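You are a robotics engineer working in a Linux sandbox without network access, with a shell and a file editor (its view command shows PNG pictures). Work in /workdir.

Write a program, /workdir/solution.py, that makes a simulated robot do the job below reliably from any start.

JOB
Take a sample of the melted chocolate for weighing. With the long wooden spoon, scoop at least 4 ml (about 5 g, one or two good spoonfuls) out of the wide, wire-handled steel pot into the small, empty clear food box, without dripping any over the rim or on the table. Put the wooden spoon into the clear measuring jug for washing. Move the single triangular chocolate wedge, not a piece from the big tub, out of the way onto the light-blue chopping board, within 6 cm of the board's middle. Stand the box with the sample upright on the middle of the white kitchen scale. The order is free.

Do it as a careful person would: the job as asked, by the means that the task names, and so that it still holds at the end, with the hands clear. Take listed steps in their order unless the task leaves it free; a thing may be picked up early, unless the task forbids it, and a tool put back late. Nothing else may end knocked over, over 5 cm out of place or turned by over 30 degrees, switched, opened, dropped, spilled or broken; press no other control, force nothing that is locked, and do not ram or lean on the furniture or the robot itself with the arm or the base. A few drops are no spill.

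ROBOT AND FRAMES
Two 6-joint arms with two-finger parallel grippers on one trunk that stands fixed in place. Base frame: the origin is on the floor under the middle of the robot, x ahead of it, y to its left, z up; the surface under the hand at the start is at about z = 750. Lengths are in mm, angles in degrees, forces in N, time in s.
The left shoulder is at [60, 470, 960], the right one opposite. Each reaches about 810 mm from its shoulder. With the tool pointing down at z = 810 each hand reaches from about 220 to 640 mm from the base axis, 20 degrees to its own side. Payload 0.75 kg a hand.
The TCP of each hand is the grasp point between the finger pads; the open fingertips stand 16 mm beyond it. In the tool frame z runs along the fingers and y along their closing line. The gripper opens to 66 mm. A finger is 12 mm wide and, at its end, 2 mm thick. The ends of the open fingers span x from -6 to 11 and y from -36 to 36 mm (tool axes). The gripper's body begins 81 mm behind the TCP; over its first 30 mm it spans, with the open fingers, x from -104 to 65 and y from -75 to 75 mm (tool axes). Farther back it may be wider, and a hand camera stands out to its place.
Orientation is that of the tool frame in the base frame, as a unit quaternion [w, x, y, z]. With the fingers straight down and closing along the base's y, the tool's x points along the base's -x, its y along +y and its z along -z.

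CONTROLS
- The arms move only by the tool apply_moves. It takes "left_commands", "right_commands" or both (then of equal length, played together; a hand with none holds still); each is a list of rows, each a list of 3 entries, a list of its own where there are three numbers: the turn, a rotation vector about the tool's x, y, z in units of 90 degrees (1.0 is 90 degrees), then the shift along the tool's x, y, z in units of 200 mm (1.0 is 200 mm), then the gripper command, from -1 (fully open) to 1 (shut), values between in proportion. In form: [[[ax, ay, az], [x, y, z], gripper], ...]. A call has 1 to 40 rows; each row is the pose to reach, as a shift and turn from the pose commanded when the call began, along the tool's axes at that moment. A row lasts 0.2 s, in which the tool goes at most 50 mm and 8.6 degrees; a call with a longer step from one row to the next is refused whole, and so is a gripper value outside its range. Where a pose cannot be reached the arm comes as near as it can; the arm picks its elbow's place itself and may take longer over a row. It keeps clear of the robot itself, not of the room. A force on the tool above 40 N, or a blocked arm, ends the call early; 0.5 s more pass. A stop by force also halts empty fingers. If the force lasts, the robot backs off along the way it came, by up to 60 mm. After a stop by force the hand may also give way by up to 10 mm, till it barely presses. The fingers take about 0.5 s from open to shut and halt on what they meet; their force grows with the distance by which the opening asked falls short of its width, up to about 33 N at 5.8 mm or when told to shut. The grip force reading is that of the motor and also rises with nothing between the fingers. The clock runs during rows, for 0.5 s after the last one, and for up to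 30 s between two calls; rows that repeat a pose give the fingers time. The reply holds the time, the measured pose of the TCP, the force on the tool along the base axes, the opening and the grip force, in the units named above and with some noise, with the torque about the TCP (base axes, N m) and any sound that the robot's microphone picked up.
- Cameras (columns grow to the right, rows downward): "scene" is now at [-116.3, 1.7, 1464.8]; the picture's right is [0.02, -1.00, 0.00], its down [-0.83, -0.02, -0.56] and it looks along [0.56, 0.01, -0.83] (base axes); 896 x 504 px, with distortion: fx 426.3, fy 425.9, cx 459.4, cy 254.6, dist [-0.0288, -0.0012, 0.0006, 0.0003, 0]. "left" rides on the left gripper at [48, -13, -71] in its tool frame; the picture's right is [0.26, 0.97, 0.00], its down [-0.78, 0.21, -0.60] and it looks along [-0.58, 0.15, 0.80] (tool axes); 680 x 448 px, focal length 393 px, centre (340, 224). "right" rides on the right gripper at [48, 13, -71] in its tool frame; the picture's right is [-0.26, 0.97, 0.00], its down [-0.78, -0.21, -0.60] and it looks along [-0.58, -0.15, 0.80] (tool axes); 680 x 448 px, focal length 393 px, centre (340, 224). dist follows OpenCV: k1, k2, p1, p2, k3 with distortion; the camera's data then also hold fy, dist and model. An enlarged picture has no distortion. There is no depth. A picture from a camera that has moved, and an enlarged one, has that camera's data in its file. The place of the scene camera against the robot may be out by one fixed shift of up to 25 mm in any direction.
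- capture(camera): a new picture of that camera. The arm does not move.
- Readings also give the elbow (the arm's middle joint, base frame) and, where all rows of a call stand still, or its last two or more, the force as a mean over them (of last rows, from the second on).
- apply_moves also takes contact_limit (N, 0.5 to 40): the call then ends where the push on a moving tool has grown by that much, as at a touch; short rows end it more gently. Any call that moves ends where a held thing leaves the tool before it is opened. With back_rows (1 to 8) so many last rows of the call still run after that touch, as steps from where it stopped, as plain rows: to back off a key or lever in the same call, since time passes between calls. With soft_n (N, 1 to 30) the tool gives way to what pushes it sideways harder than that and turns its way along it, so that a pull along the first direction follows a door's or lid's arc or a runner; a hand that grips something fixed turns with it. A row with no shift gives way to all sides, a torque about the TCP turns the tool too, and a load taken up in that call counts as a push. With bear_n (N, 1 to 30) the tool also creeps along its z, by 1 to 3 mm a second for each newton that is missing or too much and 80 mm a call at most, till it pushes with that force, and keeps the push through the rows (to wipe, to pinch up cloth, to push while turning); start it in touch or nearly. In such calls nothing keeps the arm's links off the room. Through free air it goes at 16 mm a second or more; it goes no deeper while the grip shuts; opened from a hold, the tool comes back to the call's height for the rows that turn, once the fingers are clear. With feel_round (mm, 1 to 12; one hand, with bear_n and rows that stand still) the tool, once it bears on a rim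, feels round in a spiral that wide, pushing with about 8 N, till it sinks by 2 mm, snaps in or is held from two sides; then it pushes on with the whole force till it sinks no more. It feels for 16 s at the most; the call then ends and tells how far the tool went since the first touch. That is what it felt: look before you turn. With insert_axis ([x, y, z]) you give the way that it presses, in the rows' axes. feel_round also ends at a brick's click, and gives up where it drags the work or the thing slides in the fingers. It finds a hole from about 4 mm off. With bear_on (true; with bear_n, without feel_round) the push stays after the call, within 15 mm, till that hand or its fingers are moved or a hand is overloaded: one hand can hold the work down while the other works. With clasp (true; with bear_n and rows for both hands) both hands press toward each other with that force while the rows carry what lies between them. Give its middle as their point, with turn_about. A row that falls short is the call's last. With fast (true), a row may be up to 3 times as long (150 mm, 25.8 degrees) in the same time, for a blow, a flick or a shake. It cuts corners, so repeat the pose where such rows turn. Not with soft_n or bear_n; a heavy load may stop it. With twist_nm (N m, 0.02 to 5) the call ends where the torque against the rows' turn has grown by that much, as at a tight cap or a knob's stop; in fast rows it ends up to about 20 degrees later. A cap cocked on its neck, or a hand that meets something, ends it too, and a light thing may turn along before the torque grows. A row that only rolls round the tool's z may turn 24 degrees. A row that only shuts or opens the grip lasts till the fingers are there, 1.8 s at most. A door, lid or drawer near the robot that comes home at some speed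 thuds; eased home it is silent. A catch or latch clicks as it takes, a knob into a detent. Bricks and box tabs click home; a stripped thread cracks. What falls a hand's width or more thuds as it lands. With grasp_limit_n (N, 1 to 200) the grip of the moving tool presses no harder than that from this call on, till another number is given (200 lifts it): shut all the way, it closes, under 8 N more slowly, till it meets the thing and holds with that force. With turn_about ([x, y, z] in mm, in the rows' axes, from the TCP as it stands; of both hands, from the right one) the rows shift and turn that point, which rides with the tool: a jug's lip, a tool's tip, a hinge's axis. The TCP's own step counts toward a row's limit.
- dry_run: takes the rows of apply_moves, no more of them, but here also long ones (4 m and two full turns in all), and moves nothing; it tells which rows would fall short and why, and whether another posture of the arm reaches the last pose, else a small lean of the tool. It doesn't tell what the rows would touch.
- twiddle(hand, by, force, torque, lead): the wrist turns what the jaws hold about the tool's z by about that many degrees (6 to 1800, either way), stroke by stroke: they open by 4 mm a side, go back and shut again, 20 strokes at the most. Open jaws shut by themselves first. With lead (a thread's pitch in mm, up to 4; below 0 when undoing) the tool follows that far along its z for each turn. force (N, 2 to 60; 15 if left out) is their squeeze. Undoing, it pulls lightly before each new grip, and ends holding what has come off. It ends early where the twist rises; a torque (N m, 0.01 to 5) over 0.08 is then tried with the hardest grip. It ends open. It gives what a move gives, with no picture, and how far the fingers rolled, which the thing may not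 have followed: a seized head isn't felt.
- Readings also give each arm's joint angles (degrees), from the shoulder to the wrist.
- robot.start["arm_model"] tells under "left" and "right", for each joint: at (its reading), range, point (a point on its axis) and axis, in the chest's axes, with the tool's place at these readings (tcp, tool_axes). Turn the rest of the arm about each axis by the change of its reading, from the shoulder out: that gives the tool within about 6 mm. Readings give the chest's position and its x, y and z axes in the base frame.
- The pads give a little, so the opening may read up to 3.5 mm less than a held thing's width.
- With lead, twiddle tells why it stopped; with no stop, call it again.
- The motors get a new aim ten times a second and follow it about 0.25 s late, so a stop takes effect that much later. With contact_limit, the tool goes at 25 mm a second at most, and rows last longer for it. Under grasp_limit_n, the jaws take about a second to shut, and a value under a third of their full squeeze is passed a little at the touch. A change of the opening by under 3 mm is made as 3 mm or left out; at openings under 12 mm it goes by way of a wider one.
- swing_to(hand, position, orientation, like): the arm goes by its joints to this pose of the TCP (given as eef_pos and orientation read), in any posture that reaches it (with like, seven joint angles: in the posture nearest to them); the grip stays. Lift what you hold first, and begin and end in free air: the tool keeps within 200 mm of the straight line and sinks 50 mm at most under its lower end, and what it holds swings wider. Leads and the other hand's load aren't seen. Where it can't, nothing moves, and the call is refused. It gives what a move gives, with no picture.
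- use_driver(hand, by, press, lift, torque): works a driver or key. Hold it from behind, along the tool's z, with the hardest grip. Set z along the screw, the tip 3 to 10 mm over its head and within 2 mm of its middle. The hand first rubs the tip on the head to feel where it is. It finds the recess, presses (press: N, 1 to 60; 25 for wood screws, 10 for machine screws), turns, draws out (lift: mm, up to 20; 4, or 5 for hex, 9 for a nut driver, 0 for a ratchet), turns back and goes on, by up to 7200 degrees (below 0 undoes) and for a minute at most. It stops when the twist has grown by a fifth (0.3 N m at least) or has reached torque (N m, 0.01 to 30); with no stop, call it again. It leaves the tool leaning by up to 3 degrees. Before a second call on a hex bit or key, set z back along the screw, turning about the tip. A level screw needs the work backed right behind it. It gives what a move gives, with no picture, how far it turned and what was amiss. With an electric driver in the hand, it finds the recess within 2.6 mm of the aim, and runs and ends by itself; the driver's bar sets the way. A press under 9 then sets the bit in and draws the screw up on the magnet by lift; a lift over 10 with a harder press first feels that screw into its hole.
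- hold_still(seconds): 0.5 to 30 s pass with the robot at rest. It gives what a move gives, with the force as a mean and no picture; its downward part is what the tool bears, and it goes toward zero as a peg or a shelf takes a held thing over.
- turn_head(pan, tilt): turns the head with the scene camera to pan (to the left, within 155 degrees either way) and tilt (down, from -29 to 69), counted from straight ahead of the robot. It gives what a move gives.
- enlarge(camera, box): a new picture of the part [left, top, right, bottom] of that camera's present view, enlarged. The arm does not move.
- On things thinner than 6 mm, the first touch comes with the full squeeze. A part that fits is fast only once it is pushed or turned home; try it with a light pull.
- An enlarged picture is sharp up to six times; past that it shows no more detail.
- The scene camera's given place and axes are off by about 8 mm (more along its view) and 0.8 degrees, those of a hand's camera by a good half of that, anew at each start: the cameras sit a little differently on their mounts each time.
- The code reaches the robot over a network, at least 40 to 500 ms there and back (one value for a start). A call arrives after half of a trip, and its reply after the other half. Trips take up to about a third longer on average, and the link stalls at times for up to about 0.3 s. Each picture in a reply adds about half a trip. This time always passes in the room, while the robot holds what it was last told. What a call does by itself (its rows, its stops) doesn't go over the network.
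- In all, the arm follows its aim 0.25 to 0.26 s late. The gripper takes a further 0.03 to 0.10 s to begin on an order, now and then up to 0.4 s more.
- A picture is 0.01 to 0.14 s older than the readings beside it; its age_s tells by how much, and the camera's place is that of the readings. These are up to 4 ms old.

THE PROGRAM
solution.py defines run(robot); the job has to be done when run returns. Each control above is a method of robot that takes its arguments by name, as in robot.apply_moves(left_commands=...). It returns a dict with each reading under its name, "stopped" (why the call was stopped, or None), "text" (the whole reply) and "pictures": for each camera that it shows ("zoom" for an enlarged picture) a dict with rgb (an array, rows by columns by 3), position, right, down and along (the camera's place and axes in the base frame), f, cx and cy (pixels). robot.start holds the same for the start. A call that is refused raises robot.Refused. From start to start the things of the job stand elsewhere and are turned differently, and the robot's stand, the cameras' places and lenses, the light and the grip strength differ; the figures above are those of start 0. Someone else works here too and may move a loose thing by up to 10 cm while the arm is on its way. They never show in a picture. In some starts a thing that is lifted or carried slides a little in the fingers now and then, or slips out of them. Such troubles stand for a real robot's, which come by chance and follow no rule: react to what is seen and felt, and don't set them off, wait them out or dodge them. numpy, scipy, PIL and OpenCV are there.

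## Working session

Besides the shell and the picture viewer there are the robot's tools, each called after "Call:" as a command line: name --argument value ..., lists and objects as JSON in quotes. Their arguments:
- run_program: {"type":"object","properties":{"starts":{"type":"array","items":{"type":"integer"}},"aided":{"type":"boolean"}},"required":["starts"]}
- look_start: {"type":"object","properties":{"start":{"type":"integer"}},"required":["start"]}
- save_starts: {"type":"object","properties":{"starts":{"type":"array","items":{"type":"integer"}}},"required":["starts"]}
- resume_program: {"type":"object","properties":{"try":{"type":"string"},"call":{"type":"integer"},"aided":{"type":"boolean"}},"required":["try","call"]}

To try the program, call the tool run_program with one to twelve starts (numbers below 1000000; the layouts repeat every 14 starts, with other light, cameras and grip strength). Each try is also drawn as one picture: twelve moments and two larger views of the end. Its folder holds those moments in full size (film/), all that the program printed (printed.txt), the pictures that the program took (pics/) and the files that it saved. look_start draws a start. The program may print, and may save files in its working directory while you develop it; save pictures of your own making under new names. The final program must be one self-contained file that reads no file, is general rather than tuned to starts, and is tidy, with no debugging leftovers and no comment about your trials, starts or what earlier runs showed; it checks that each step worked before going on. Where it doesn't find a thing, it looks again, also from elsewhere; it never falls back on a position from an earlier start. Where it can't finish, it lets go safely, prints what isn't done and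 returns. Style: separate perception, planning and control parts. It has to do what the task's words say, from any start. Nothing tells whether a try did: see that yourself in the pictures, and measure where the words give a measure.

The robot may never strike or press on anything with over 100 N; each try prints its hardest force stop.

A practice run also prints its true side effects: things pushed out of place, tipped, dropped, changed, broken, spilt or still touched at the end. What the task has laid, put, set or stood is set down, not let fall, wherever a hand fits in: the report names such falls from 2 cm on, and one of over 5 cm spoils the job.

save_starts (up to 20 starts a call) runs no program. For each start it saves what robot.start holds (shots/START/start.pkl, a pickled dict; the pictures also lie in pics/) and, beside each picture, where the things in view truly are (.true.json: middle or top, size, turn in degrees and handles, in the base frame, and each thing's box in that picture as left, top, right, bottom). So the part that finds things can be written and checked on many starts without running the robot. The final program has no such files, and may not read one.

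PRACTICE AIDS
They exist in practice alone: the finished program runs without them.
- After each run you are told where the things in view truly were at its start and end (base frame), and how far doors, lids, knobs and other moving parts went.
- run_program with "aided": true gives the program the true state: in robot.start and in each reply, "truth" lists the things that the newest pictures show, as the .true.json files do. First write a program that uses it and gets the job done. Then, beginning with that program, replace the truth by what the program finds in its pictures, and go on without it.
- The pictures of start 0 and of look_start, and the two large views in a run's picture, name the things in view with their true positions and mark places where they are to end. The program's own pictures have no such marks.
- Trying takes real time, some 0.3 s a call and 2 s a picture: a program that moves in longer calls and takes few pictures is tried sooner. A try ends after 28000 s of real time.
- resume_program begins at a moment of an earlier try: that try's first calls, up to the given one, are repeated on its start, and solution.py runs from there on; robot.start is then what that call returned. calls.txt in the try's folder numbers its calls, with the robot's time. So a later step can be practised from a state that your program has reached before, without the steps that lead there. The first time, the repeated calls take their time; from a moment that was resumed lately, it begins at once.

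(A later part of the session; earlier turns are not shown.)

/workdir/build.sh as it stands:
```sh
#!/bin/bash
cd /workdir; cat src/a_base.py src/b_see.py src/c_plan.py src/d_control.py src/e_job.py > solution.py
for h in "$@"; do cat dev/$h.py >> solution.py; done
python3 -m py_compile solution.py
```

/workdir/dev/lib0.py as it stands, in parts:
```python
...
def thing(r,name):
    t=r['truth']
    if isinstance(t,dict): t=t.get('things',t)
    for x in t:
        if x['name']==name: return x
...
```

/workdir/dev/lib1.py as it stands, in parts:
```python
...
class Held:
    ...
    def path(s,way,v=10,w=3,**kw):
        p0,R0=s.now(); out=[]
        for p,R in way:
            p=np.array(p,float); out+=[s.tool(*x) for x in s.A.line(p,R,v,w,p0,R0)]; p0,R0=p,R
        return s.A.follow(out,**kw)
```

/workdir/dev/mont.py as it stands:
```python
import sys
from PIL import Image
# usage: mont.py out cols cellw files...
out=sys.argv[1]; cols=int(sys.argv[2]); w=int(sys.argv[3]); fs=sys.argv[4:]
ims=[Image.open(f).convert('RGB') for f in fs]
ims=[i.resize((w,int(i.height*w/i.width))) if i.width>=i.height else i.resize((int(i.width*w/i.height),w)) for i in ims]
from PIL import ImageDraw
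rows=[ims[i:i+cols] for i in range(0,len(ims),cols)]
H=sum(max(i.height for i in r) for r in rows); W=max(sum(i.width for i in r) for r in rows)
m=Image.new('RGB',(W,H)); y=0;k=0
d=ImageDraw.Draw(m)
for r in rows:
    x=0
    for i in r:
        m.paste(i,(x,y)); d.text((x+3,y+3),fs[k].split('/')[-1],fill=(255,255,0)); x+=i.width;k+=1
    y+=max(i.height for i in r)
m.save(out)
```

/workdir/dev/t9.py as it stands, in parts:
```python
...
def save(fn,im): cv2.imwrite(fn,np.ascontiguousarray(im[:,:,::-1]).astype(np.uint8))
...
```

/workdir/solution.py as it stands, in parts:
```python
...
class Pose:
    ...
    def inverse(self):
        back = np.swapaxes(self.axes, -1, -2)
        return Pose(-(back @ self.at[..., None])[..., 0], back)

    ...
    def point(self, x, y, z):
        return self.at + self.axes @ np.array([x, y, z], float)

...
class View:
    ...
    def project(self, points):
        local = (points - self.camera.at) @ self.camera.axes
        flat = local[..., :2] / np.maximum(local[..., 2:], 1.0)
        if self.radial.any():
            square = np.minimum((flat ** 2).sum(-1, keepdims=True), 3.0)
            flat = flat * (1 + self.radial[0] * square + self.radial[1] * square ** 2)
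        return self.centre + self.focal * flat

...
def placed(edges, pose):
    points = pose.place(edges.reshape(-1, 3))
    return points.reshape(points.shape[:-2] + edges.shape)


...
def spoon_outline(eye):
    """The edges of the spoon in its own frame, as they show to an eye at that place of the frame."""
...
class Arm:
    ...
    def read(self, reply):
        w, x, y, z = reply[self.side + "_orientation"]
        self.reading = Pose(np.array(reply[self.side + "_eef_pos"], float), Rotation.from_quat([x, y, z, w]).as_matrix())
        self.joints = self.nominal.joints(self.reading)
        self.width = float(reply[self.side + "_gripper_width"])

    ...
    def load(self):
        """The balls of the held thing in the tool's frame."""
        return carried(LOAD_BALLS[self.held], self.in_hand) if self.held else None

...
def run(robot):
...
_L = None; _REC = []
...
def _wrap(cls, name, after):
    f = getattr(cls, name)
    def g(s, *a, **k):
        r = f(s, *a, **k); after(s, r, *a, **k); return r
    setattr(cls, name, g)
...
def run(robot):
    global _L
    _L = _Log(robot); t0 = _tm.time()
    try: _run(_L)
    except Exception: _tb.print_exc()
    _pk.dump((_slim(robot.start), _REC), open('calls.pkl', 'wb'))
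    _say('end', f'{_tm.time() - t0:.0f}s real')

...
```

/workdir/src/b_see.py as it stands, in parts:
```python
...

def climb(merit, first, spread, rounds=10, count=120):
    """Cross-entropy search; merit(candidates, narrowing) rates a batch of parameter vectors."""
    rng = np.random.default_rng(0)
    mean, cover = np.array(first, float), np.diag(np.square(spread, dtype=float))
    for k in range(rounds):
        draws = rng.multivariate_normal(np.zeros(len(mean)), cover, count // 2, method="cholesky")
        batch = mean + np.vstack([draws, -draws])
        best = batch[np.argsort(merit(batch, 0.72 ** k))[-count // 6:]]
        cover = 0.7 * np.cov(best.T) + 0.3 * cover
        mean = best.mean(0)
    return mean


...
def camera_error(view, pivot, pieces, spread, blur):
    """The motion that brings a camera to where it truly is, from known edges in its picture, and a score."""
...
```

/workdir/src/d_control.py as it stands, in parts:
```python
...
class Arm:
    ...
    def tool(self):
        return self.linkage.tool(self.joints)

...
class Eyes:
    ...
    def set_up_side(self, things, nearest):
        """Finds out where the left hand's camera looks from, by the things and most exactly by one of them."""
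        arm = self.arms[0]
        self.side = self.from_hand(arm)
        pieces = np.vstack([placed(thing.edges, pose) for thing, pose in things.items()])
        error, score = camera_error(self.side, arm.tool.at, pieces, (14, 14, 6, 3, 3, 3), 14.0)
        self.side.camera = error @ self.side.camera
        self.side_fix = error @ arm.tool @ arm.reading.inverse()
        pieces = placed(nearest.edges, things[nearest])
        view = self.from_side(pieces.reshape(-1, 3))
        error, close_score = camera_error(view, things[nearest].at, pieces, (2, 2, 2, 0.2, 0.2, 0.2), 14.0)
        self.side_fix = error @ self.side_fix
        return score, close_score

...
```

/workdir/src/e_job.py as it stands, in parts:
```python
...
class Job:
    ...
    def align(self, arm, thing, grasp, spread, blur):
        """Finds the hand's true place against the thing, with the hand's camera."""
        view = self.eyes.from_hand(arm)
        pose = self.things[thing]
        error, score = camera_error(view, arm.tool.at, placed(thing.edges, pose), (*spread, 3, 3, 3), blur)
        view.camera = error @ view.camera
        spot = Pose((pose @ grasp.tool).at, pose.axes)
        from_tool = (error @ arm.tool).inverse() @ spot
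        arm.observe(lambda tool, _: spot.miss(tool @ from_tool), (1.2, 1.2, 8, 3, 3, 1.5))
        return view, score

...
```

Call:
run_program --starts '[16,15]' --aided true

```text
start 16: the program ran to its end; ended at 131 s after 98 calls; force stops 0; side effects: wooden spoon is still touched; picture: runs/018_start16/film.png
truly, at the start (base frame, mm): wooden spoon middle [370.0, -180.0, 758.0], turned 0.0 degrees; melting pot middle [479.0, -50.0, 784.0], turned 90.0 degrees; food box middle [306.0, 94.0, 780.0], turned 2.0 degrees; measuring jug middle [425.0, -280.0, 822.0], turned 0.0 degrees; chocolate wedge middle [381.0, 293.0, 779.0], turned -90.0 degrees; chopping board top [607.0, 213.0, 758.0], turned -93.0 degrees; kitchen scale pan top [378.0, 300.0, 768.0], turned -90.0 degrees; kitchen scale tare button middle [274.0, 245.0, 769.0], slid to -0.0 (shut 0.0, open 2.0); kitchen scale middle [360.0, 300.0, 759.0], turned -90.0 degrees
truly, at the end (base frame, mm): wooden spoon middle [383.0, -92.0, 871.0], turned 37.0 degrees; melting pot middle [485.0, -44.0, 784.0], turned 89.0 degrees; food box middle [306.0, 94.0, 780.0], turned 2.0 degrees; measuring jug middle [425.0, -280.0, 822.0], turned 0.0 degrees; chocolate wedge middle [381.0, 293.0, 779.0], turned -90.0 degrees; chopping board top [607.0, 213.0, 758.0], turned -93.0 degrees; kitchen scale pan top [378.0, 300.0, 768.0], turned -90.0 degrees; kitchen scale tare button middle [274.0, 245.0, 769.0], slid to -0.0 (shut 0.0, open 2.0); kitchen scale middle [360.0, 300.0, 759.0], turned -90.0 degrees; label strip middle [602.0, -262.0, 751.0], its own corners [[550.0, -231.0, 750.0], [554.0, -299.0, 750.0], [654.0, -293.0, 750.0], [650.0, -225.0, 750.0]], 100% lying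 open; foil wrapper middle [668.0, -27.0, 751.0], its own corners [[619.0, -19.0, 751.0], [647.0, -72.0, 751.0], [717.0, -35.0, 750.0], [689.0, 18.0, 751.0]], 100% lying open; foil wrapper middle [671.0, -33.0, 751.0], its own corners [[621.0, -37.0, 751.0], [661.0, -82.0, 751.0], [721.0, -29.0, 751.0], [681.0, 16.0, 751.0]], 100% lying open; foil wrapper middle [674.0, -35.0, 751.0], its own corners [[624.0, -33.0, 751.0], [658.0, -82.0, 751.0], [724.0, -37.0, 751.0], [690.0, 12.0, 751.0]], 100% lying open; label sheet middle [703.0, -66.0, 750.0], its own corners [[501.0, 78.0, 750.0], [507.0, -219.0, 751.0], [905.0, -210.0, 750.0], [899.0, 87.0, 750.0]], 100% lying open; chopping board middle [608.0, 225.0, 754.0], turned -93.0 degrees; gold pouch middle [738.0, -152.0, 751.0], its own corners [[667.0, -121.0, 750.0], [681.0, -206.0, 751.0], [809.0, -183.0, 751.0], [795.0, -98.0, 751.0]], 100% lying open
truly, parts that move: kitchen scale tare button slides from 0 (shut) to 2 (open) mm: -0 at the start, -0 to -0 on the way, -0 at the end; gas knob turns from 0 (shut) to 170 (open) degrees: 0 at the start, 0 to 0 on the way, 0 at the end; cartridge lever slides from 0 (shut) to 34 (open) mm: 34 at the start, 34 to 34 on the way, 34 at the end

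start 15: the program ran to its end; ended at 43 s after 26 calls; force stops 0; side effects: none; picture: runs/018_start15/film.png
truly, at the start (base frame, mm): wooden spoon middle [420.0, -180.0, 758.0], turned 0.0 degrees; melting pot middle [529.0, -50.0, 784.0], turned 90.0 degrees; food box middle [461.0, 125.0, 780.0], turned -174.0 degrees; measuring jug middle [475.0, -280.0, 822.0], turned 0.0 degrees; chocolate wedge middle [431.0, 293.0, 779.0], turned -90.0 degrees; chopping board top [657.0, 213.0, 758.0], turned -93.0 degrees; kitchen scale pan top [428.0, 300.0, 768.0], turned -90.0 degrees; kitchen scale tare button middle [324.0, 245.0, 769.0], slid to -0.0 (shut 0.0, open 2.0); kitchen scale middle [410.0, 300.0, 759.0], turned -90.0 degrees
truly, at the end (base frame, mm): wooden spoon middle [420.0, -180.0, 758.0], turned 0.0 degrees; melting pot middle [529.0, -50.0, 784.0], turned 90.0 degrees; food box middle [461.0, 125.0, 780.0], turned -174.0 degrees; measuring jug middle [475.0, -280.0, 822.0], turned 0.0 degrees; chocolate wedge middle [398.0, 279.0, 779.0], turned -99.0 degrees; chopping board top [657.0, 213.0, 758.0], turned -93.0 degrees; kitchen scale pan top [428.0, 300.0, 768.0], turned -90.0 degrees; kitchen scale middle [410.0, 300.0, 759.0], turned -90.0 degrees; kitchen scale tare button middle [324.0, 245.0, 769.0], slid to -0.0 (shut 0.0, open 2.0); chopping board middle [658.0, 225.0, 754.0], turned -93.0 degrees; filled mould middle [639.0, 525.0, 753.0], turned 2.0 degrees; gas knob middle [719.0, 193.0, 798.0], turned to 0.0 degrees (shut 0.0, open 170.0); cartridge lever middle [719.0, 137.0, 784.0], slid to 34.0 (shut 0.0, open 34.0); portable gas stove middle [860.0, 273.0, 806.0], turned -91.0 degrees; wire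 trivet middle [862.0, 309.0, 853.0], turned -90.0 degrees; steel water pot middle [866.0, 292.0, 912.0], turned -112.0 degrees
truly, parts that move: kitchen scale tare button slides from 0 (shut) to 2 (open) mm: -0 at the start, -0 to -0 on the way, -0 at the end; gas knob turns from 0 (shut) to 170 (open) degrees: 0 at the start, 0 to 0 on the way, 0 at the end; cartridge lever slides from 0 (shut) to 34 (open) mm: 34 at the start, 34 to 34 on the way, 34 at the end
Traceback (most recent call last):
  File "solution.py", line 1415, in run
    try: _run(_L)
         ~~~~^^^^
  File "solution.py", line 1423, in _run
    _main(robot); robot.enlarge(camera='scene', box=[250, 200, 450, 320]); return
    ~~~~~^^^^^^^
  File "solution.py", line 1355, in run
    job.move_wedge()
    ~~~~~~~~~~~~~~^^
  File "solution.py", line 1207, in move_wedge
    self.take(arm, WEDGE, lambda: easiest(wedge_grasps(), cost, "take the wedge"))
    ~~~~~~~~~^^^^^^^^^^^^^^^^^^^^^^^^^^^^^^^^^^^^^^^^^^^^^^^^^^^^^^^^^^^^^^^^^^^^^
  File "solution.py", line 1391, in g
    r = f(s, *a, **k); after(s, r, *a, **k); return r
  File "solution.py", line 1169, in take
    arm.check_hold()
    ~~~~~~~~~~~~~~^^
  File "solution.py", line 964, in check_hold
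    raise Trouble(f"the {thing.name} is not in the {self.side} hand")
<run_path>.Trouble: the chocolate wedge is not in the left hand
```

```bash
cd /workdir; cat runs/018_start16/say.txt runs/018_start15/say.txt | cut -c1-330
```

```text
[9 23s] find melting pot [438.1 -54.6 750. ] 1 ([479.0, -50.0, 784.0], 90.0, 0)
[10 23s] find food box [303.   88.2 750. ] 3 ([306.0, 94.0, 780.0], 2.0, 0)
[12 23s] side [0.84, 0.93]
[15 31s] align right wooden spoon 1.16 tool-read [ -1.1 -10.6  -2.7] [-1.   1.3 -5.9] state [-0.9  0.2  0.2  1.1  2.3  4.2  1.8 -0.3 -0.1]
[18 37s] align right wooden spoon 1.24 tool-read [  1.2 -11.4  -2.3] [-1.5  1.6 -7. ] state [-1.   0.2  0.1  1.5  3.2  4.5  4.6  2.9  0.1]
[21 41s] align right wooden spoon 1.27 tool-read [  3.5 -12.9  -2. ] [-2.1  1.6 -7.6] state [-1.1  0.2  0.1  1.7  3.8  4.5  7.   4.5  0.2]
[27 52s] touch right [ 321.1 -171.2  768.7] tool [ 325.6 -184.8  766.9]
[39 64s] took wooden spoon w 11.1 q [ 56.3  27.9 113.3 -24.4  39.8  65.9] tool in thing [-45.8   1.7  19.1] z [0.21, -0.17, -0.96] ([370.0, -190.0, 758.0], 0.0, 1)
[45 73s] look pot [1.21, 1.18] surprise [ 2.2 -1.3 10.6] left [-0.4 -1.1 -0.3 -0.5  1.9  0.4  1.1  0.2 -0.6  2.4] tip [ 18.4  -0.3 112.4] pitch 3.0 tilt 4 centre err [ 3.6 -1.4 -0.7] true tilt 4 w 11.1 q [ 60.  12. 111. -16.  52.  22.] st [-1.1  0.2  0.1  1.9  3.3  4.7  8.4  0.   0.5 -0.1 -0.1 -0.3 -2.7 -2.5  0.5]
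[48 77s] look pot [1.19, 1.17] surprise [-3.7 -1.2 -2.2] left [-0.6 -0.4 -1.2  1.3  1.   0.7 -0.1  1.3  1.6  0.6] tip [16.7 -0.1 63.8] pitch 39.2 tilt 39 centre err [ 3.2 -0.8 -1.2] true tilt 40 w 11.1 q [ 55.  40.  55.  -7. 112.   5.] st [-1.3  0.3 -0.3  2.4  3.3  4.2  5.4 -3.8  0.1 -1.2 -0.1  1.  -3.2 -2.2  0.3]
[51 81s] look pot [1.16, 1.19] surprise [  3.8 -10.7  -4.2] left [ 0.4  2.7 -0.2 -0.7  2.  -0.4 -2.   2.   1.3  1.2] tip [ 20.8 -11.7  19.6] pitch 40.0 tilt 40 centre err [ 5.5 -7.1 -2.8] true tilt 40 w 11.1 q [ 55.  44.  57.  -8. 107.   5.] st [-1.6  0.5 -0.1  1.4  3.3  5.2  2.8 -4.6  0.3 -1.6 -0.1  1.  -3.9 -1.3  0.6]
[52 84s] 24 23 tip [21.8 -2.9 14.5] pitch 39.6 dev [ 5.5 -7.  -2.6] 39 [763.0, 965.0] w 11.1 [479.0, -50.0, 784.0]
[53 85s] 24 20 tip [21.7  0.1 14.3] pitch 39.6 dev [ 5.3 -7.6 -2.7] 39 [764.0, 965.0] w 11.4 [479.0, -50.0, 784.0]
[54 86s] 24 17 tip [22.9  2.5 14.6] pitch 39.3 dev [ 5.8 -6.9 -3.2] 39 [764.0, 964.0] w 11.4 [479.0, -50.0, 784.0]
[55 87s] 24 14 tip [24.6  2.4 14.7] pitch 39.0 dev [ 4.9 -7.4 -3.8] 38 [764.0, 963.0] w 11.1 [479.0, -50.0, 784.0]
[56 88s] 24 11 tip [24.6  0.3 12. ] pitch 38.9 dev [ 5.5 -7.4 -3.5] 38 [761.0, 960.0] w 11.1 [479.0, -50.0, 784.0]
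[57 89s] 24 8 tip [23.  -0.7  7.6] pitch 39.0 dev [ 6.1 -7.2 -2.7] 39 [756.0, 956.0] w 11.4 [479.0, -50.0, 784.0]
[58 90s] 24 5 tip [23.9  0.3  6.2] pitch 38.9 dev [ 6.  -7.  -3.3] 38 [755.0, 955.0] w 11.4 [479.0, -50.0, 784.0]
[59 91s] 24 2 tip [25.1  1.3  3.6] pitch 38.8 dev [ 5.1 -7.5 -3.2] 38 [753.0, 951.0] w 11.4 [479.0, -50.0, 784.0]
[60 92s] 24 -1 tip [26.2  0.4  0.8] pitch 38.6 dev [ 5.2 -7.6 -3.4] 38 [750.0, 948.0] w 11.7 [479.0, -50.0, 784.0]
[64 94s] look pot [1.18, 1.18] surprise [ 1.   0.  -0.1] left [ 0.5  0.7 -0.9 -0.   0.4 -0.5 -1.1  1.   2.5  0.1] tip [32.5  0.3 27. ] pitch 39.0 tilt 39 centre err [ 5.7 -6.4 -3.4] true tilt 39 w 11.1 q [ 55.  45.  53.  -8. 109.   4.] st [-1.6  0.5 -0.1  1.4  3.2  5.3  2.8 -4.4  0.3 -1.7 -0.1  0.9 -3.9 -1.2  0.7]
[65 97s] 32 23 tip [31.4 -0.2 21.8] pitch 39.1 dev [ 6.3 -7.2 -3.3] 39 [771.0, 971.0] w 11.1 [479.0, -50.0, 784.0]
[66 98s] 32 20 tip [30.7 -0.5 17.6] pitch 39.3 dev [ 6.2 -6.7 -3.1] 39 [767.0, 968.0] w 11.1 [479.0, -50.0, 784.0]
[67 99s] 32 17 tip [31.2  0.6 16.2] pitch 39.2 dev [ 6.  -7.  -3.8] 39 [765.0, 966.0] w 11.4 [479.0, -50.0, 784.0]
[68 100s] 32 14 tip [33.4  0.4 15.4] pitch 38.7 dev [ 6.3 -6.4 -3.5] 38 [764.0, 964.0] w 11.4 [479.0, -50.0, 784.0]
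[69 101s] 32 11 tip [31.4 -0.6  9.9] pitch 39.3 dev [ 5.9 -7.4 -3.8] 39 [759.0, 960.0] w 11.1 [479.0, -50.0, 784.0]
[70 102s] 32 8 tip [31.7 -0.1  8.4] pitch 39.3 dev [ 5.7 -6.8 -3.3] 39 [757.0, 959.0] w 11.4 [479.0, -50.0, 784.0]
[71 103s] 32 5 tip [31.8 -0.4  1.9] pitch 38.9 dev [ 5.6 -7.5 -3.6] 39 [751.0, 951.0] w 11.7 [479.0, -50.0, 784.0]
[72 104s] 32 2 tip [33.2 -0.5  4.3] pitch 39.0 dev [ 6.6 -7.4 -3.2] 39 [753.0, 953.0] w 11.7 [479.0, -50.0, 784.0]
[73 104s] 32 -1 tip [29.8 -2.2 -3.1] pitch 39.3 dev [ 5.8 -7.6 -3.9] 38 [748.0, 947.0] w 11.7 [479.0, -50.0, 784.0]
[77 107s] look pot [1.26, 1.19] surprise [-3.   8.6  3.1] left [-0.4 -1.9 -1.4  1.2 -2.3  0.4  0.4  0.5  2.7 -0.9] tip [43.8  7.  32.1] pitch 37.8 tilt 38 centre err [ 4.4 -1.4 -2.6] true tilt 38 w 11.1 q [ 55.  47.  49.  -8. 110.   3.] st [-1.4  0.4 -0.2  2.1  2.8  4.7  3.2 -4.2  0.6 -1.8 -0.1  0.9 -3.5 -1.7  0.5]
[78 110s] 40 23 tip [40.2  0.4 24. ] pitch 38.9 dev [ 4.6 -1.6 -1.6] 40 [768.0, 974.0] w 11.1 [479.0, -50.0, 784.0]
[79 111s] 40 20 tip [39.7 -0.9 17.3] pitch 39.1 dev [ 5.  -1.5 -1.9] 40 [762.0, 968.0] w 11.4 [479.0, -50.0, 784.0]
[80 112s] 40 17 tip [39.7 -0.7 15.4] pitch 39.3 dev [ 4.2 -1.3 -1.5] 40 [760.0, 967.0] w 11.4 [479.0, -50.0, 784.0]
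[81 113s] 40 14 tip [40.4 -0.5 13.1] pitch 38.9 dev [ 4.4 -1.2 -1.4] 40 [757.0, 963.0] w 11.4 [479.0, -50.0, 784.0]
[82 114s] 40 11 tip [40.2 -0.6 11.4] pitch 39.0 dev [ 4.5 -2.4 -1.9] 40 [756.0, 962.0] w 11.4 [479.0, -50.0, 784.0]
[83 115s] 40 8 tip [41.3  0.4 10.1] pitch 38.8 dev [ 4.6 -2.3 -1.6] 40 [755.0, 960.0] w 11.1 [479.0, -50.0, 784.0]
[84 116s] 40 5 tip [40.4 -0.5  6.4] pitch 38.9 dev [ 4.2 -1.9 -2.1] 39 [752.0, 956.0] w 11.1 [479.0, -50.0, 784.0]
[85 117s] 40 2 tip [40.2 -0.5  3.2] pitch 38.9 dev [ 6.  -0.4 -3.3] 38 [752.0, 952.0] w 11.4 [481.0, -48.0, 784.0]
[89 120s] look pot [1.27, 1.16] surprise [0.7 3.  3.8] left [-0.6 -1.1 -0.7  1.4 -2.3  0.4  0.4  1.4  2.1 -1.2] tip [48.2  0.8 31.3] pitch 37.8 tilt 38 centre err [ 5.6  1.7 -1.5] true tilt 39 w 11.1 q [ 55.  49.  46.  -8. 113.   4.] st [-1.3  0.3 -0.3  2.   2.7  4.5  3.2 -4.5  0.9 -1.7 -0.1  0.9 -3.  -2.6  0.5]
[90 122s] 46 23 tip [46.3  1.1 23.4] pitch 39.0 dev [ 6.3  2.3 -0.9] 40 [768.0, 973.0] w 11.1 [481.0, -48.0, 784.0]
[91 123s] 46 20 tip [45.5 -0.  15.3] pitch 39.1 dev [ 6.5  2.1 -0.8] 40 [760.0, 965.0] w 11.4 [481.0, -48.0, 784.0]
[92 124s] 46 17 tip [46.8 -0.5 20. ] pitch 38.9 dev [ 6.2  1.6 -1.6] 39 [764.0, 969.0] w 11.4 [481.0, -48.0, 784.0]
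[93 126s] 46 14 tip [44.9  0.1 12.5] pitch 39.1 dev [ 5.9  1.7 -1.7] 40 [757.0, 962.0] w 11.4 [481.0, -48.0, 784.0]
[94 126s] 46 11 tip [45.5  0.1 10.8] pitch 39.1 dev [ 6.4  1.1 -1.4] 40 [755.0, 961.0] w 11.4 [481.0, -48.0, 784.0]
[95 127s] 46 8 tip [46.2  0.1  8.8] pitch 38.9 dev [ 6.5  2.5 -1.7] 39 [755.0, 958.0] w 11.4 [482.0, -47.0, 784.0]
[96 128s] 46 5 tip [46.3 -0.3  7.3] pitch 38.9 dev [ 7.7  2.4 -2.4] 38 [755.0, 955.0] w 11.4 [483.0, -46.0, 784.0]
[97 129s] 46 2 tip [46.8 -0.8  4.5] pitch 38.7 dev [10.   4.3 -3.5] 37 [755.0, 951.0] w 11.4 [485.0, -44.0, 784.0]
[98 131s] end 548s real
[8 10s] find chocolate wedge [443.4 311.3 768. ] 1 ([431.0, 293.0, 779.0], -90.0, 0)
[12 26s] align left chocolate wedge 0.95 tool-read [ 4.6  7.1 -0.8] [ 0.  -1.3  1.7] state [-0.6 -0.1 -0.1  0.1 -1.4  0.9 -1.5  4.4 -0.1]
[14 29s] align left chocolate wedge 0.80 tool-read [ 1.2  7.6 -2.5] [-0.2 -2.   1.9] state [-0.5 -0.   0.1  0.3 -2.3  0.8 -7.2  6.6 -0.1]
[18 35s] touch left [448.7 303.5 784.1] tool [449.9 311.3 781.5]
[26 42s] end 75s real
```

```bash
cd /workdir/runs/018_start15; cat log.txt | cut -c1-150; cd pics; ls *.png | tail -5; python3 ../../../dev/mont.py /tmp/m1.png 3 640 $(ls *.png | tail -4) $(ls ../film/* | tail -5 | head -2)
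```

```text
1 3.8 apply_moves left rows 16 {} p [299.0, 481.7, 1083.1] F [13.9, -0.9, 8.8] w 65.9 0.0  | 
2 9.0 apply_moves right rows 23 {} p [298.9, -481.0, 1081.7] F [13.2, 0.9, 9.3] w 65.9 0.0  | 
3 10.2 turn_head right rows 0 {'pan': 0.0, 'tilt': 55.0} p [298.7, -481.3, 1081.5] F [11.7, 0.8, 7.6] w 65.9 0.1  | 
9 24.4 apply_moves left rows 30 {} p [465.4, 340.5, 919.8] F [-19.2, 4.5, -0.8] w 65.9 0.1  | 
10 25.9 apply_moves left rows 5 {} p [473.6, 320.3, 880.0] F [-18.7, 5.7, 2.0] w 65.9 0.1  | 
13 28.6 apply_moves left rows 7 {} p [447.7, 306.3, 828.8] F [3.9, -0.7, 5.9] w 65.9 0.1  | 
15 30.1 apply_moves left rows 3 {} p [451.1, 307.0, 810.9] F [-18.0, 5.8, 3.6] w 65.9 0.0  | 
16 31.3 apply_moves left rows 3 {} p [452.5, 305.2, 795.2] F [2.7, -1.0, 6.3] w 65.9 0.0  | 
17 33.1 apply_moves left rows 6 {'bear_n': 3} p [448.6, 303.4, 784.5] F [4.8, -0.3, 5.9] w 65.9 0.0  | 
18 34.9 apply_moves left rows 6 {'bear_n': 3} p [448.7, 303.5, 784.1] F [6.3, -0.1, 9.9] w 65.9 0.1  | 
19 35.7 apply_moves left rows 1 {} p [448.6, 303.5, 784.2] F [7.6, -1.6, 7.3] w 65.9 0.1  | 
20 36.5 apply_moves left rows 1 {} p [448.6, 303.5, 784.3] F [7.8, -1.0, 5.3] w 65.9 0.1  | 
21 37.3 apply_moves left rows 1 {} p [448.2, 303.6, 784.4] F [7.1, -1.2, -0.2] w 65.9 0.0  | 
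22 38.1 apply_moves left rows 1 {} p [447.3, 303.6, 784.4] F [6.0, -1.4, -0.2] w 65.9 0.0  | 
23 38.9 apply_moves left rows 1 {} p [446.1, 303.8, 784.6] F [3.3, -0.6, 0.2] w 65.9 0.0  | 
24 39.7 apply_moves left rows 1 {} p [445.6, 303.9, 784.7] F [3.6, -1.4, -1.8] w 65.9 0.0  | 
25 40.5 apply_moves left rows 1 {} p [444.6, 304.0, 785.2] F [2.4, 0.3, -2.9] w 65.9 0.1  | 
26 42.5 apply_moves left rows 4 {} p [443.6, 304.1, 785.7] F [-1.5, 0.2, -2.3] w 0.0 26.0  | 
008_zoom.png
009_zoom.png
014_zoom.png
015_left.png
017_left.png
```

View /tmp/m1.png

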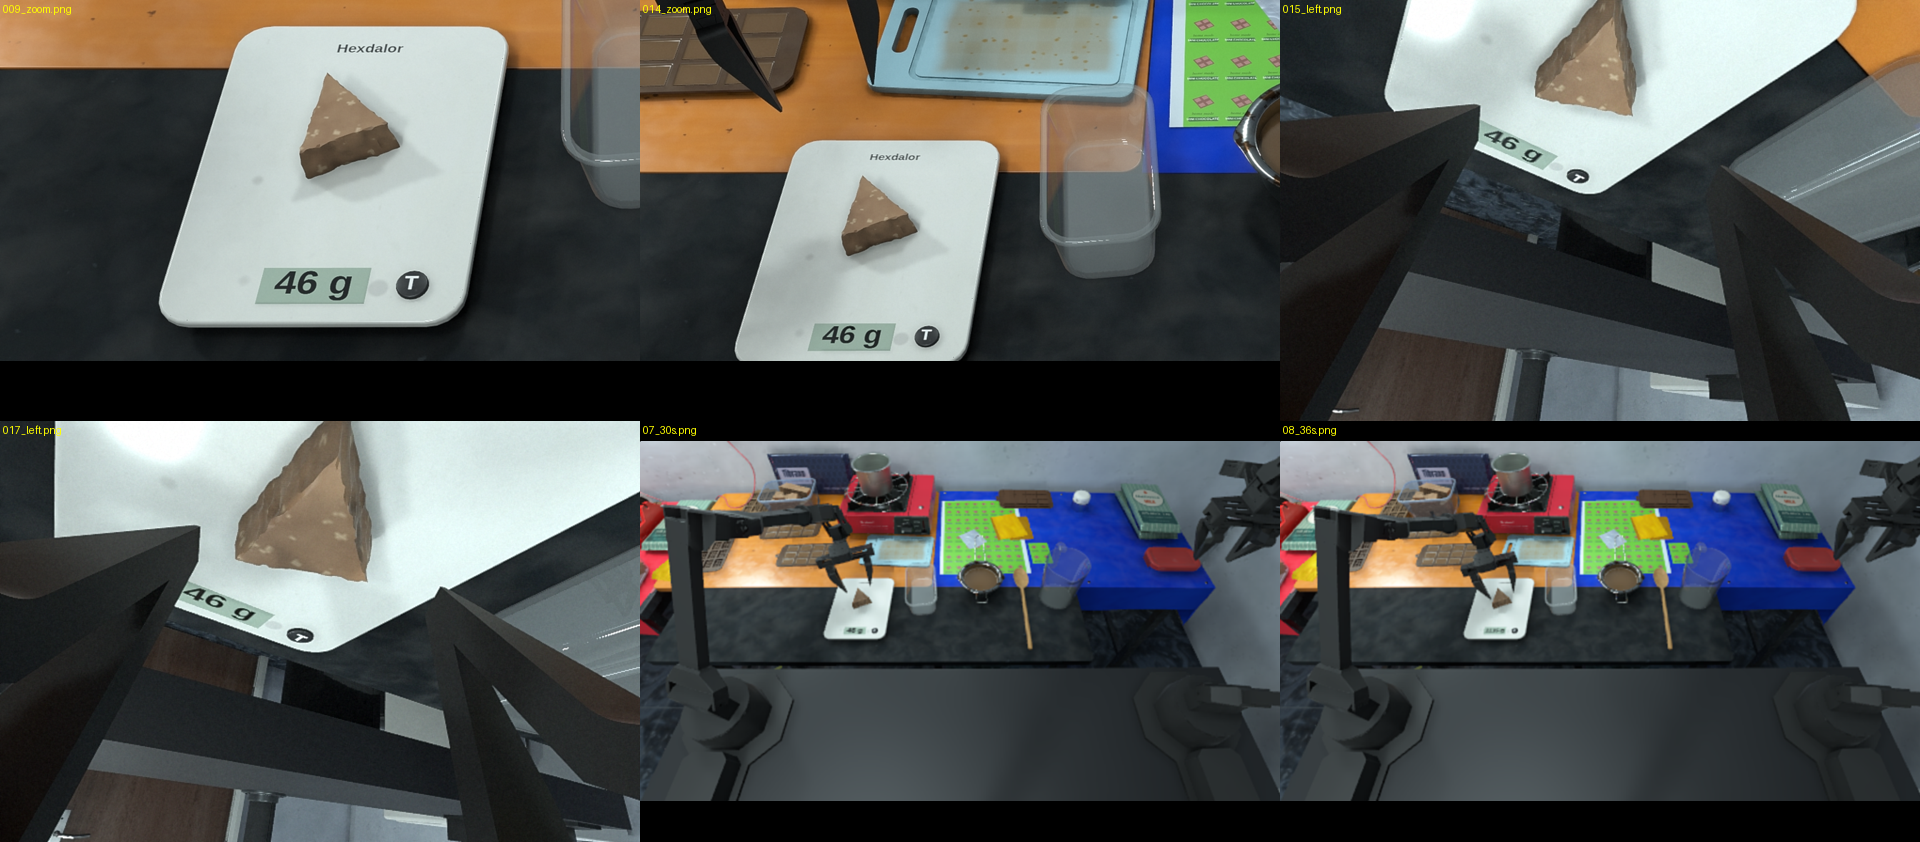

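```bash
cd /workdir; grep -A12 -i '"chocolate wedge"' shots/0/pics/000_scene.true.json 2>/dev/null | head -5 | cut -c1-600; python3 - <<'E'
import json,glob
f=glob.glob('/workdir/shots/0/**/*scene*.true.json',recursive=True)[0]; j=json.load(open(f))
for t in (j if isinstance(j,list) else j.get('things',j)): 
    if t['name'] in('chocolate wedge','food box','measuring jug'): print(t)
E
cat > dev/replay.py <<'E'
"""usage: replay.py rundir [hooks]; runs the built solution against the recorded replies"""
import sys,pickle,glob,os,numpy as np
from PIL import Image
class Diverged(BaseException): pass
class Replay:
    class Refused(Exception): pass
    def __init__(s,d):
        s.start,s.calls=pickle.load(open(d+'/calls.pkl','rb')); s.files=[f for f in sorted(glob.glob(d+'/pics/*.png')) if not os.path.basename(f).startswith('000')]
        s.k=0; fi=0
        for k,kw,r in s.calls:
            for c,p in r['pictures'].items(): p['file']=s.files[fi]; fi+=1
    def __getattr__(s,name):
        def g(**kw):
            # pictures keep the sequence in step; extra or missing moves are skipped over
            pic=name in('capture','enlarge')
            while s.k<len(s.calls) and pic and s.calls[s.k][0] not in('capture','enlarge'): s.k+=1
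            if s.k>=len(s.calls): raise Diverged('end')
            k,kw0,r=s.calls[s.k]
            if pic:
                if k!=name or kw0['camera']!=kw['camera']: raise Diverged(f'{s.k} {k} {kw0} vs {name} {kw}')
                s.k+=1; return dict(r,pictures={c:dict(p,rgb=np.array(Image.open(p['file']).convert('RGB'))) for c,p in r['pictures'].items()})
            if k in('capture','enlarge'): return next(r for k,_,r in s.calls[s.k::-1] if 'left_eef_pos' in r)
            s.k+=1; return r
        return g
if __name__=='__main__':
    d=os.path.abspath(sys.argv[1]); src=open('/workdir/solution.py').read()+''.join(open(f'/workdir/dev/{h}.py').read() for h in sys.argv[2:])
    os.makedirs('/tmp/rp',exist_ok=True); os.chdir('/tmp/rp'); os.system('rm -f *'); g={'__name__':'x'}
    import types; m=types.ModuleType('x'); sys.modules['x']=m; exec(compile(src,'solution.py','exec'),m.__dict__)
    try: m.run(Replay(d))
    except Diverged as e: print('diverged',e)
    print(open('say.txt').read())
E
cat > dev/draw.py <<'E'

def _draw(view, pieces, fn):
    im = view.rgb.astype(np.uint8).copy(); im[view.clear < .5] //= 2
    for p in view.project(pieces).mean(-2): cv2.circle(im, (int(np.clip(p[0], -99, 2000) * 16), int(np.clip(p[1], -99, 2000) * 16)), 16, (255, 0, 255), -1, cv2.LINE_AA, 4)
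    cv2.imwrite(fn, im[:, :, ::-1])
_wrap(Job, 'align', lambda s, r, arm, th, *a: _draw(r[0], np.vstack([placed(t.edges, p) for t, p in s.things.items()]), f'{_L.n:03d}al.png'))
def _dl(s, r, *a, **k):
    for v, g, n in zip(r[2], r[1], 'ab'): _draw(v, placed(spoon_outline(g.pose.inverse().point(*v.camera.at)), g.pose), f'{_L.n:03d}{n}.png')
_wrap(Job, 'look_at_spoon', _dl)
E
./build.sh hook; python3 dev/replay.py runs/018_start15 draw 2>&1 | tail -6; python3 dev/mont.py /tmp/m1.png 2 680 /tmp/rp/*al.png
```

```text
{"time_s": 0.0, "things": [{"name": "wooden spoon", "centre": [370.0, -230.0, 758.0], "size": [299.0, 48.0, 16.0], "yaw": 0.0, "tilt": 0, "foot_top_z": [750.0, 766.0], "handles": [[310.0, -230.0, 756.0]], "box": [551, 191, 582, 316]}, {"name": "melting pot", "centre": [399.0, -84.0, 784.0], "size": [131.0, 268.0, 69.0], "yaw": -91.0, "tilt": 0, "foot_top_z": [750.0, 819.0], "box": [461, 172, 532, 277]}, {"name": "food box", "centre": [350.0, 72.0, 780.0], "size": [162.0, 90.0, 61.0], "yaw": 175.0, "tilt": 0, "foot_top_z": [750.0, 811.0], "box": [387, 206, 443, 288]}, {"name": "measuring jug", 
{'name': 'food box', 'centre': [350.0, 72.0, 780.0], 'size': [162.0, 90.0, 61.0], 'yaw': 175.0, 'tilt': 0, 'foot_top_z': [750.0, 811.0], 'box': [387, 206, 443, 288]}
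{'name': 'measuring jug', 'centre': [366.0, -355.0, 822.0], 'size': [173.0, 120.0, 145.0], 'yaw': 0.0, 'tilt': 0, 'foot_top_z': [750.0, 895.0], 'handles': [[446.0, -355.0, 830.0]], 'box': [606, 178, 695, 280]}
{'name': 'chocolate wedge', 'centre': [381.0, 243.0, 779.0], 'size': [53.0, 68.0, 23.0], 'yaw': -90.0, 'tilt': 0, 'foot_top_z': [768.0, 791.0], 'box': [316, 219, 345, 251]}
[8 10s] find chocolate wedge [443.4 311.3 768. ] 1 ([431.0, 293.0, 779.0], -90.0, 0)
[12 26s] align left chocolate wedge 0.95 tool-read [ 4.6  7.1 -0.8] [ 0.  -1.3  1.7] state [-0.6 -0.1 -0.1  0.1 -1.4  0.9 -1.5  4.4 -0.1]
[14 29s] align left chocolate wedge 0.80 tool-read [ 1.2  7.6 -2.5] [-0.2 -2.   1.9] state [-0.5 -0.   0.1  0.3 -2.3  0.8 -7.2  6.6 -0.1]
[18 35s] touch left [448.7 303.5 784.1] tool [449.9 311.3 781.5]
[26 42s] end 8s real
```

View /tmp/m1.png

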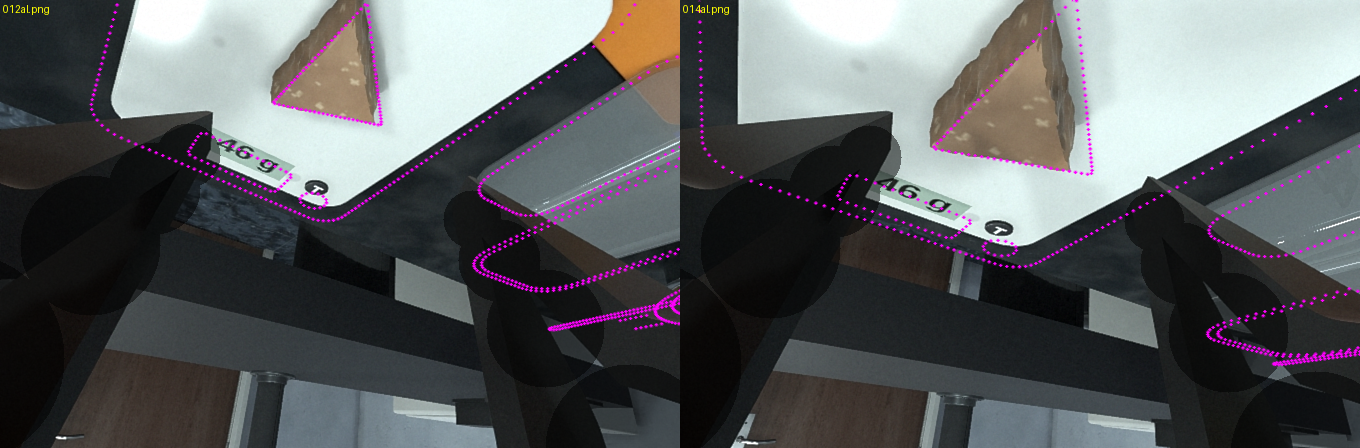

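```bash
cd /workdir; python3 - <<'E'
import glob,numpy as np
from PIL import Image
for side in('left','right'):
    fs=[f'runs/012_start{k}/pics/000_{side}.png' for k in range(14,26)]
    W=Image.new('RGB',(1800,760))
    for i,f in enumerate(fs):
        W.paste(Image.open(f).convert('RGB').crop((115,60,565,310)),((i%4)*450,(i//4)*253))
    W.save(f'/tmp/m_{side}.png')
E
```

```text
(no output)
```

View /tmp/m_right.png

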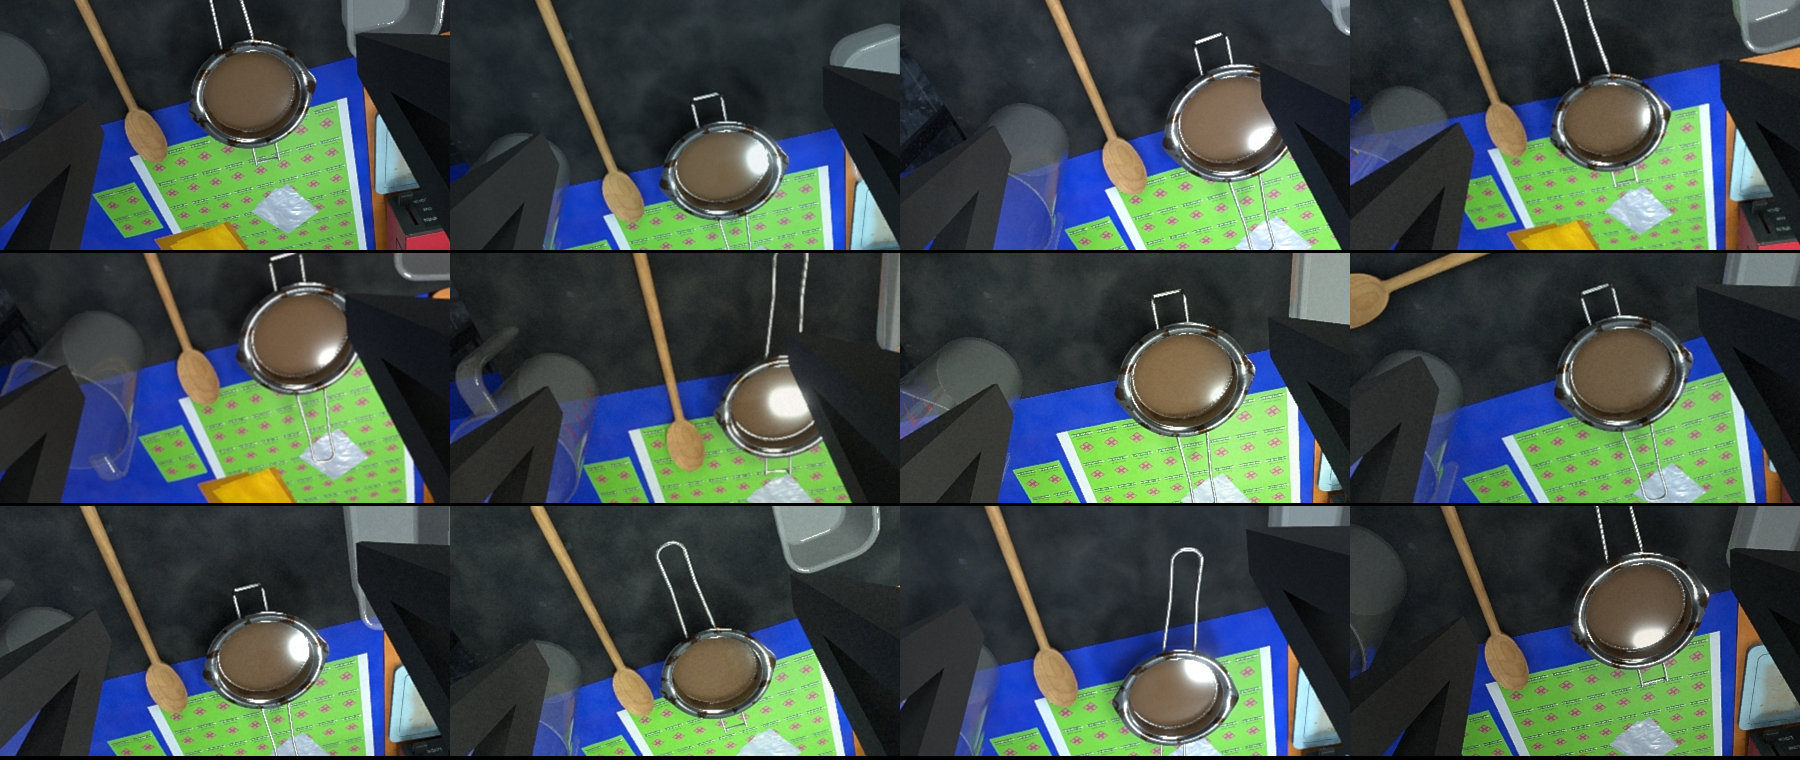

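```bash
cd /workdir; python3 - <<'E'
s=open('src/e_job.py').read()
s=s.replace('''        error, score = camera_error(view, arm.tool.at, placed(thing.edges, pose), (*spread, 3, 3, 3), blur)
        view.camera = error @ view.camera
''','''        error, _ = camera_error(view, arm.tool.at, all_edges(self.things), (*spread, 3, 3, 3), blur)
        view.camera = error @ view.camera
        rest, score = camera_error(view, pose.at, placed(thing.edges, pose), (2, 2, 1, 0.2, 0.2, 1), 8.0)
        view.camera, error = rest @ view.camera, rest @ error
''').replace("(1.2, 1.2, 8, 3, 3, 1.5)","(1.2, 1.2, 6, 1.2, 1.2, 1.2)")
open('src/e_job.py','w').write(s)
s=open('src/b_see.py').read()
s=s.replace('''def climb(''','''def all_edges(things):
    return np.vstack([placed(thing.edges, pose) for thing, pose in things.items()])


def climb(''')
open('src/b_see.py','w').write(s)
s=open('src/d_control.py').read()
s=s.replace('''        pieces = np.vstack([placed(thing.edges, pose) for thing, pose in things.items()])
        error, score = camera_error(self.side, arm.tool.at, pieces,''','''        error, score = camera_error(self.side, arm.tool.at, all_edges(things),''')
open('src/d_control.py','w').write(s)
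E
./build.sh hook; python3 dev/replay.py runs/018_start15 draw 2>&1 | tail -6; mkdir -p /tmp/k; cp /tmp/rp/*al.png /tmp/k/;  python3 dev/replay.py runs/018_start16 exp1 draw 2>&1 | grep -E 'align|look' | cut -c1-300;  python3 dev/mont.py /tmp/m1.png 3 640 /tmp/k/*al.png /tmp/rp/*al.png
```

```text
[8 10s] find chocolate wedge [443.4 311.3 768. ] 1 ([431.0, 293.0, 779.0], -90.0, 0)
[12 26s] align left chocolate wedge 0.80 tool-read [13.9  9.8  1.4] [-1.4  0.5  0.3] state [-0.8  0.1 -0.1  1.2  0.5 -1.  13.5  7.5  0.1]
[16 29s] align left chocolate wedge 0.78 tool-read [16.5 11.   2.7] [-1.4  0.7  0.8] state [-1.  -0.  -0.2  1.4  0.7 -0.7 15.6  8.8  0.1]
[23 37s] touch left [448.2 303.6 784.4] tool [464.9 314.6 787.1]
[28 42s] end 8s real

[15 31s] align right wooden spoon 1.29 tool-read [ -1.5 -14.2  -1.9] [ 0.2  2.  -6.5] state [-1.1  0.   0.1  2.4  1.9  4.1  2.8 -6.4  0.2]
[18 37s] align right wooden spoon 1.31 tool-read [  2.7 -14.2  -0.4] [ 0.   2.3 -7.6] state [-1.3 -0.1 -0.   3.1  2.6  4.   7.4 -3.8  0.5]
[21 41s] align right wooden spoon 1.23 tool-read [  4.2 -15.   -0.1] [-0.2  2.2 -8.1] state [-1.3 -0.1 -0.   3.3  2.7  3.9  8.1 -3.2  0.5]
[45 73s] look pot [1.21, 1.18] surprise [1.6 0.5 7.1] left [-0.4 -1.1 -0.3 -0.4  1.5  0.4  1.   0.2  1.5  1.6] tip [ 18.6  -0.3 112.4] pitch 3.0 tilt 5 centre err [ 3.8 -1.3 -0.7] true tilt 4 w 11.1 q [ 60.  12. 111. -16.  52.  22.] st [-1.3  0.  -0.   3.3  2.4  4.   9.5 -5.  -0.  -0.5 -0.1  0.  -2.
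[48 77s] look pot [1.19, 1.16] surprise [-1.2 -4.7 -0.8] left [-0.6 -0.2 -1.   0.7  0.8  0.6 -0.   1.4  2.   0.6] tip [16.7  0.2 63.8] pitch 39.2 tilt 39 centre err [ 3.4 -1.  -1.2] true tilt 40 w 11.1 q [ 55.  40.  55.  -7. 112.   5.] st [-1.4  0.2 -0.4  2.9  2.8  4.2  6.3 -6.3 -0.2 -0.5 -0.   1.3 
[51 81s] look pot [1.16, 1.19] surprise [  4.1 -11.3  -4.3] left [ 0.3  2.8 -0.  -1.1  1.6 -0.4 -2.   2.   1.5  1.2] tip [ 20.8 -12.1  19.5] pitch 40.0 tilt 40 centre err [ 5.6 -7.4 -2.9] true tilt 40 w 11.1 q [ 55.  44.  57.  -8. 107.   5.] st [-1.6  0.4 -0.2  1.9  2.9  5.2  3.7 -7.   0.1 -1.   0. 
[64 94s] look pot [1.18, 1.18] surprise [ 0.7  0.4 -0. ] left [ 0.5  0.6 -0.9 -0.3  0.4 -0.5 -1.   1.   2.4  0.1] tip [32.4  0.4 27.2] pitch 38.9 tilt 39 centre err [ 5.6 -6.5 -3.3] true tilt 39 w 11.1 q [ 55.  45.  53.  -8. 109.   4.] st [-1.6  0.4 -0.2  1.9  2.8  5.4  3.8 -6.7  0.1 -1.1  0.   1.2 
[77 107s] look pot [1.24, 1.19] surprise [-3.   8.6  3. ] left [-0.4 -1.9 -1.4  1.1 -2.2  0.4  0.4  0.5  2.7 -1. ] tip [43.8  7.1 32.2] pitch 37.8 tilt 38 centre err [ 4.4 -1.4 -2.6] true tilt 38 w 11.1 q [ 55.  47.  49.  -8. 110.   3.] st [-1.4  0.3 -0.3  2.6  2.4  4.7  4.2 -6.4  0.5 -1.3  0.   1.1
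[89 120s] look pot [1.26, 1.16] surprise [0.9 2.9 3.8] left [-0.6 -1.1 -0.7  1.4 -2.5  0.4  0.4  1.4  2.2 -1.2] tip [48.3  0.8 31.4] pitch 37.7 tilt 38 centre err [ 5.6  1.6 -1.5] true tilt 39 w 11.1 q [ 55.  49.  46.  -8. 113.   4.] st [-1.3  0.2 -0.4  2.6  2.3  4.6  4.2 -6.7  0.7 -1.1  0.   1.1 -2
```

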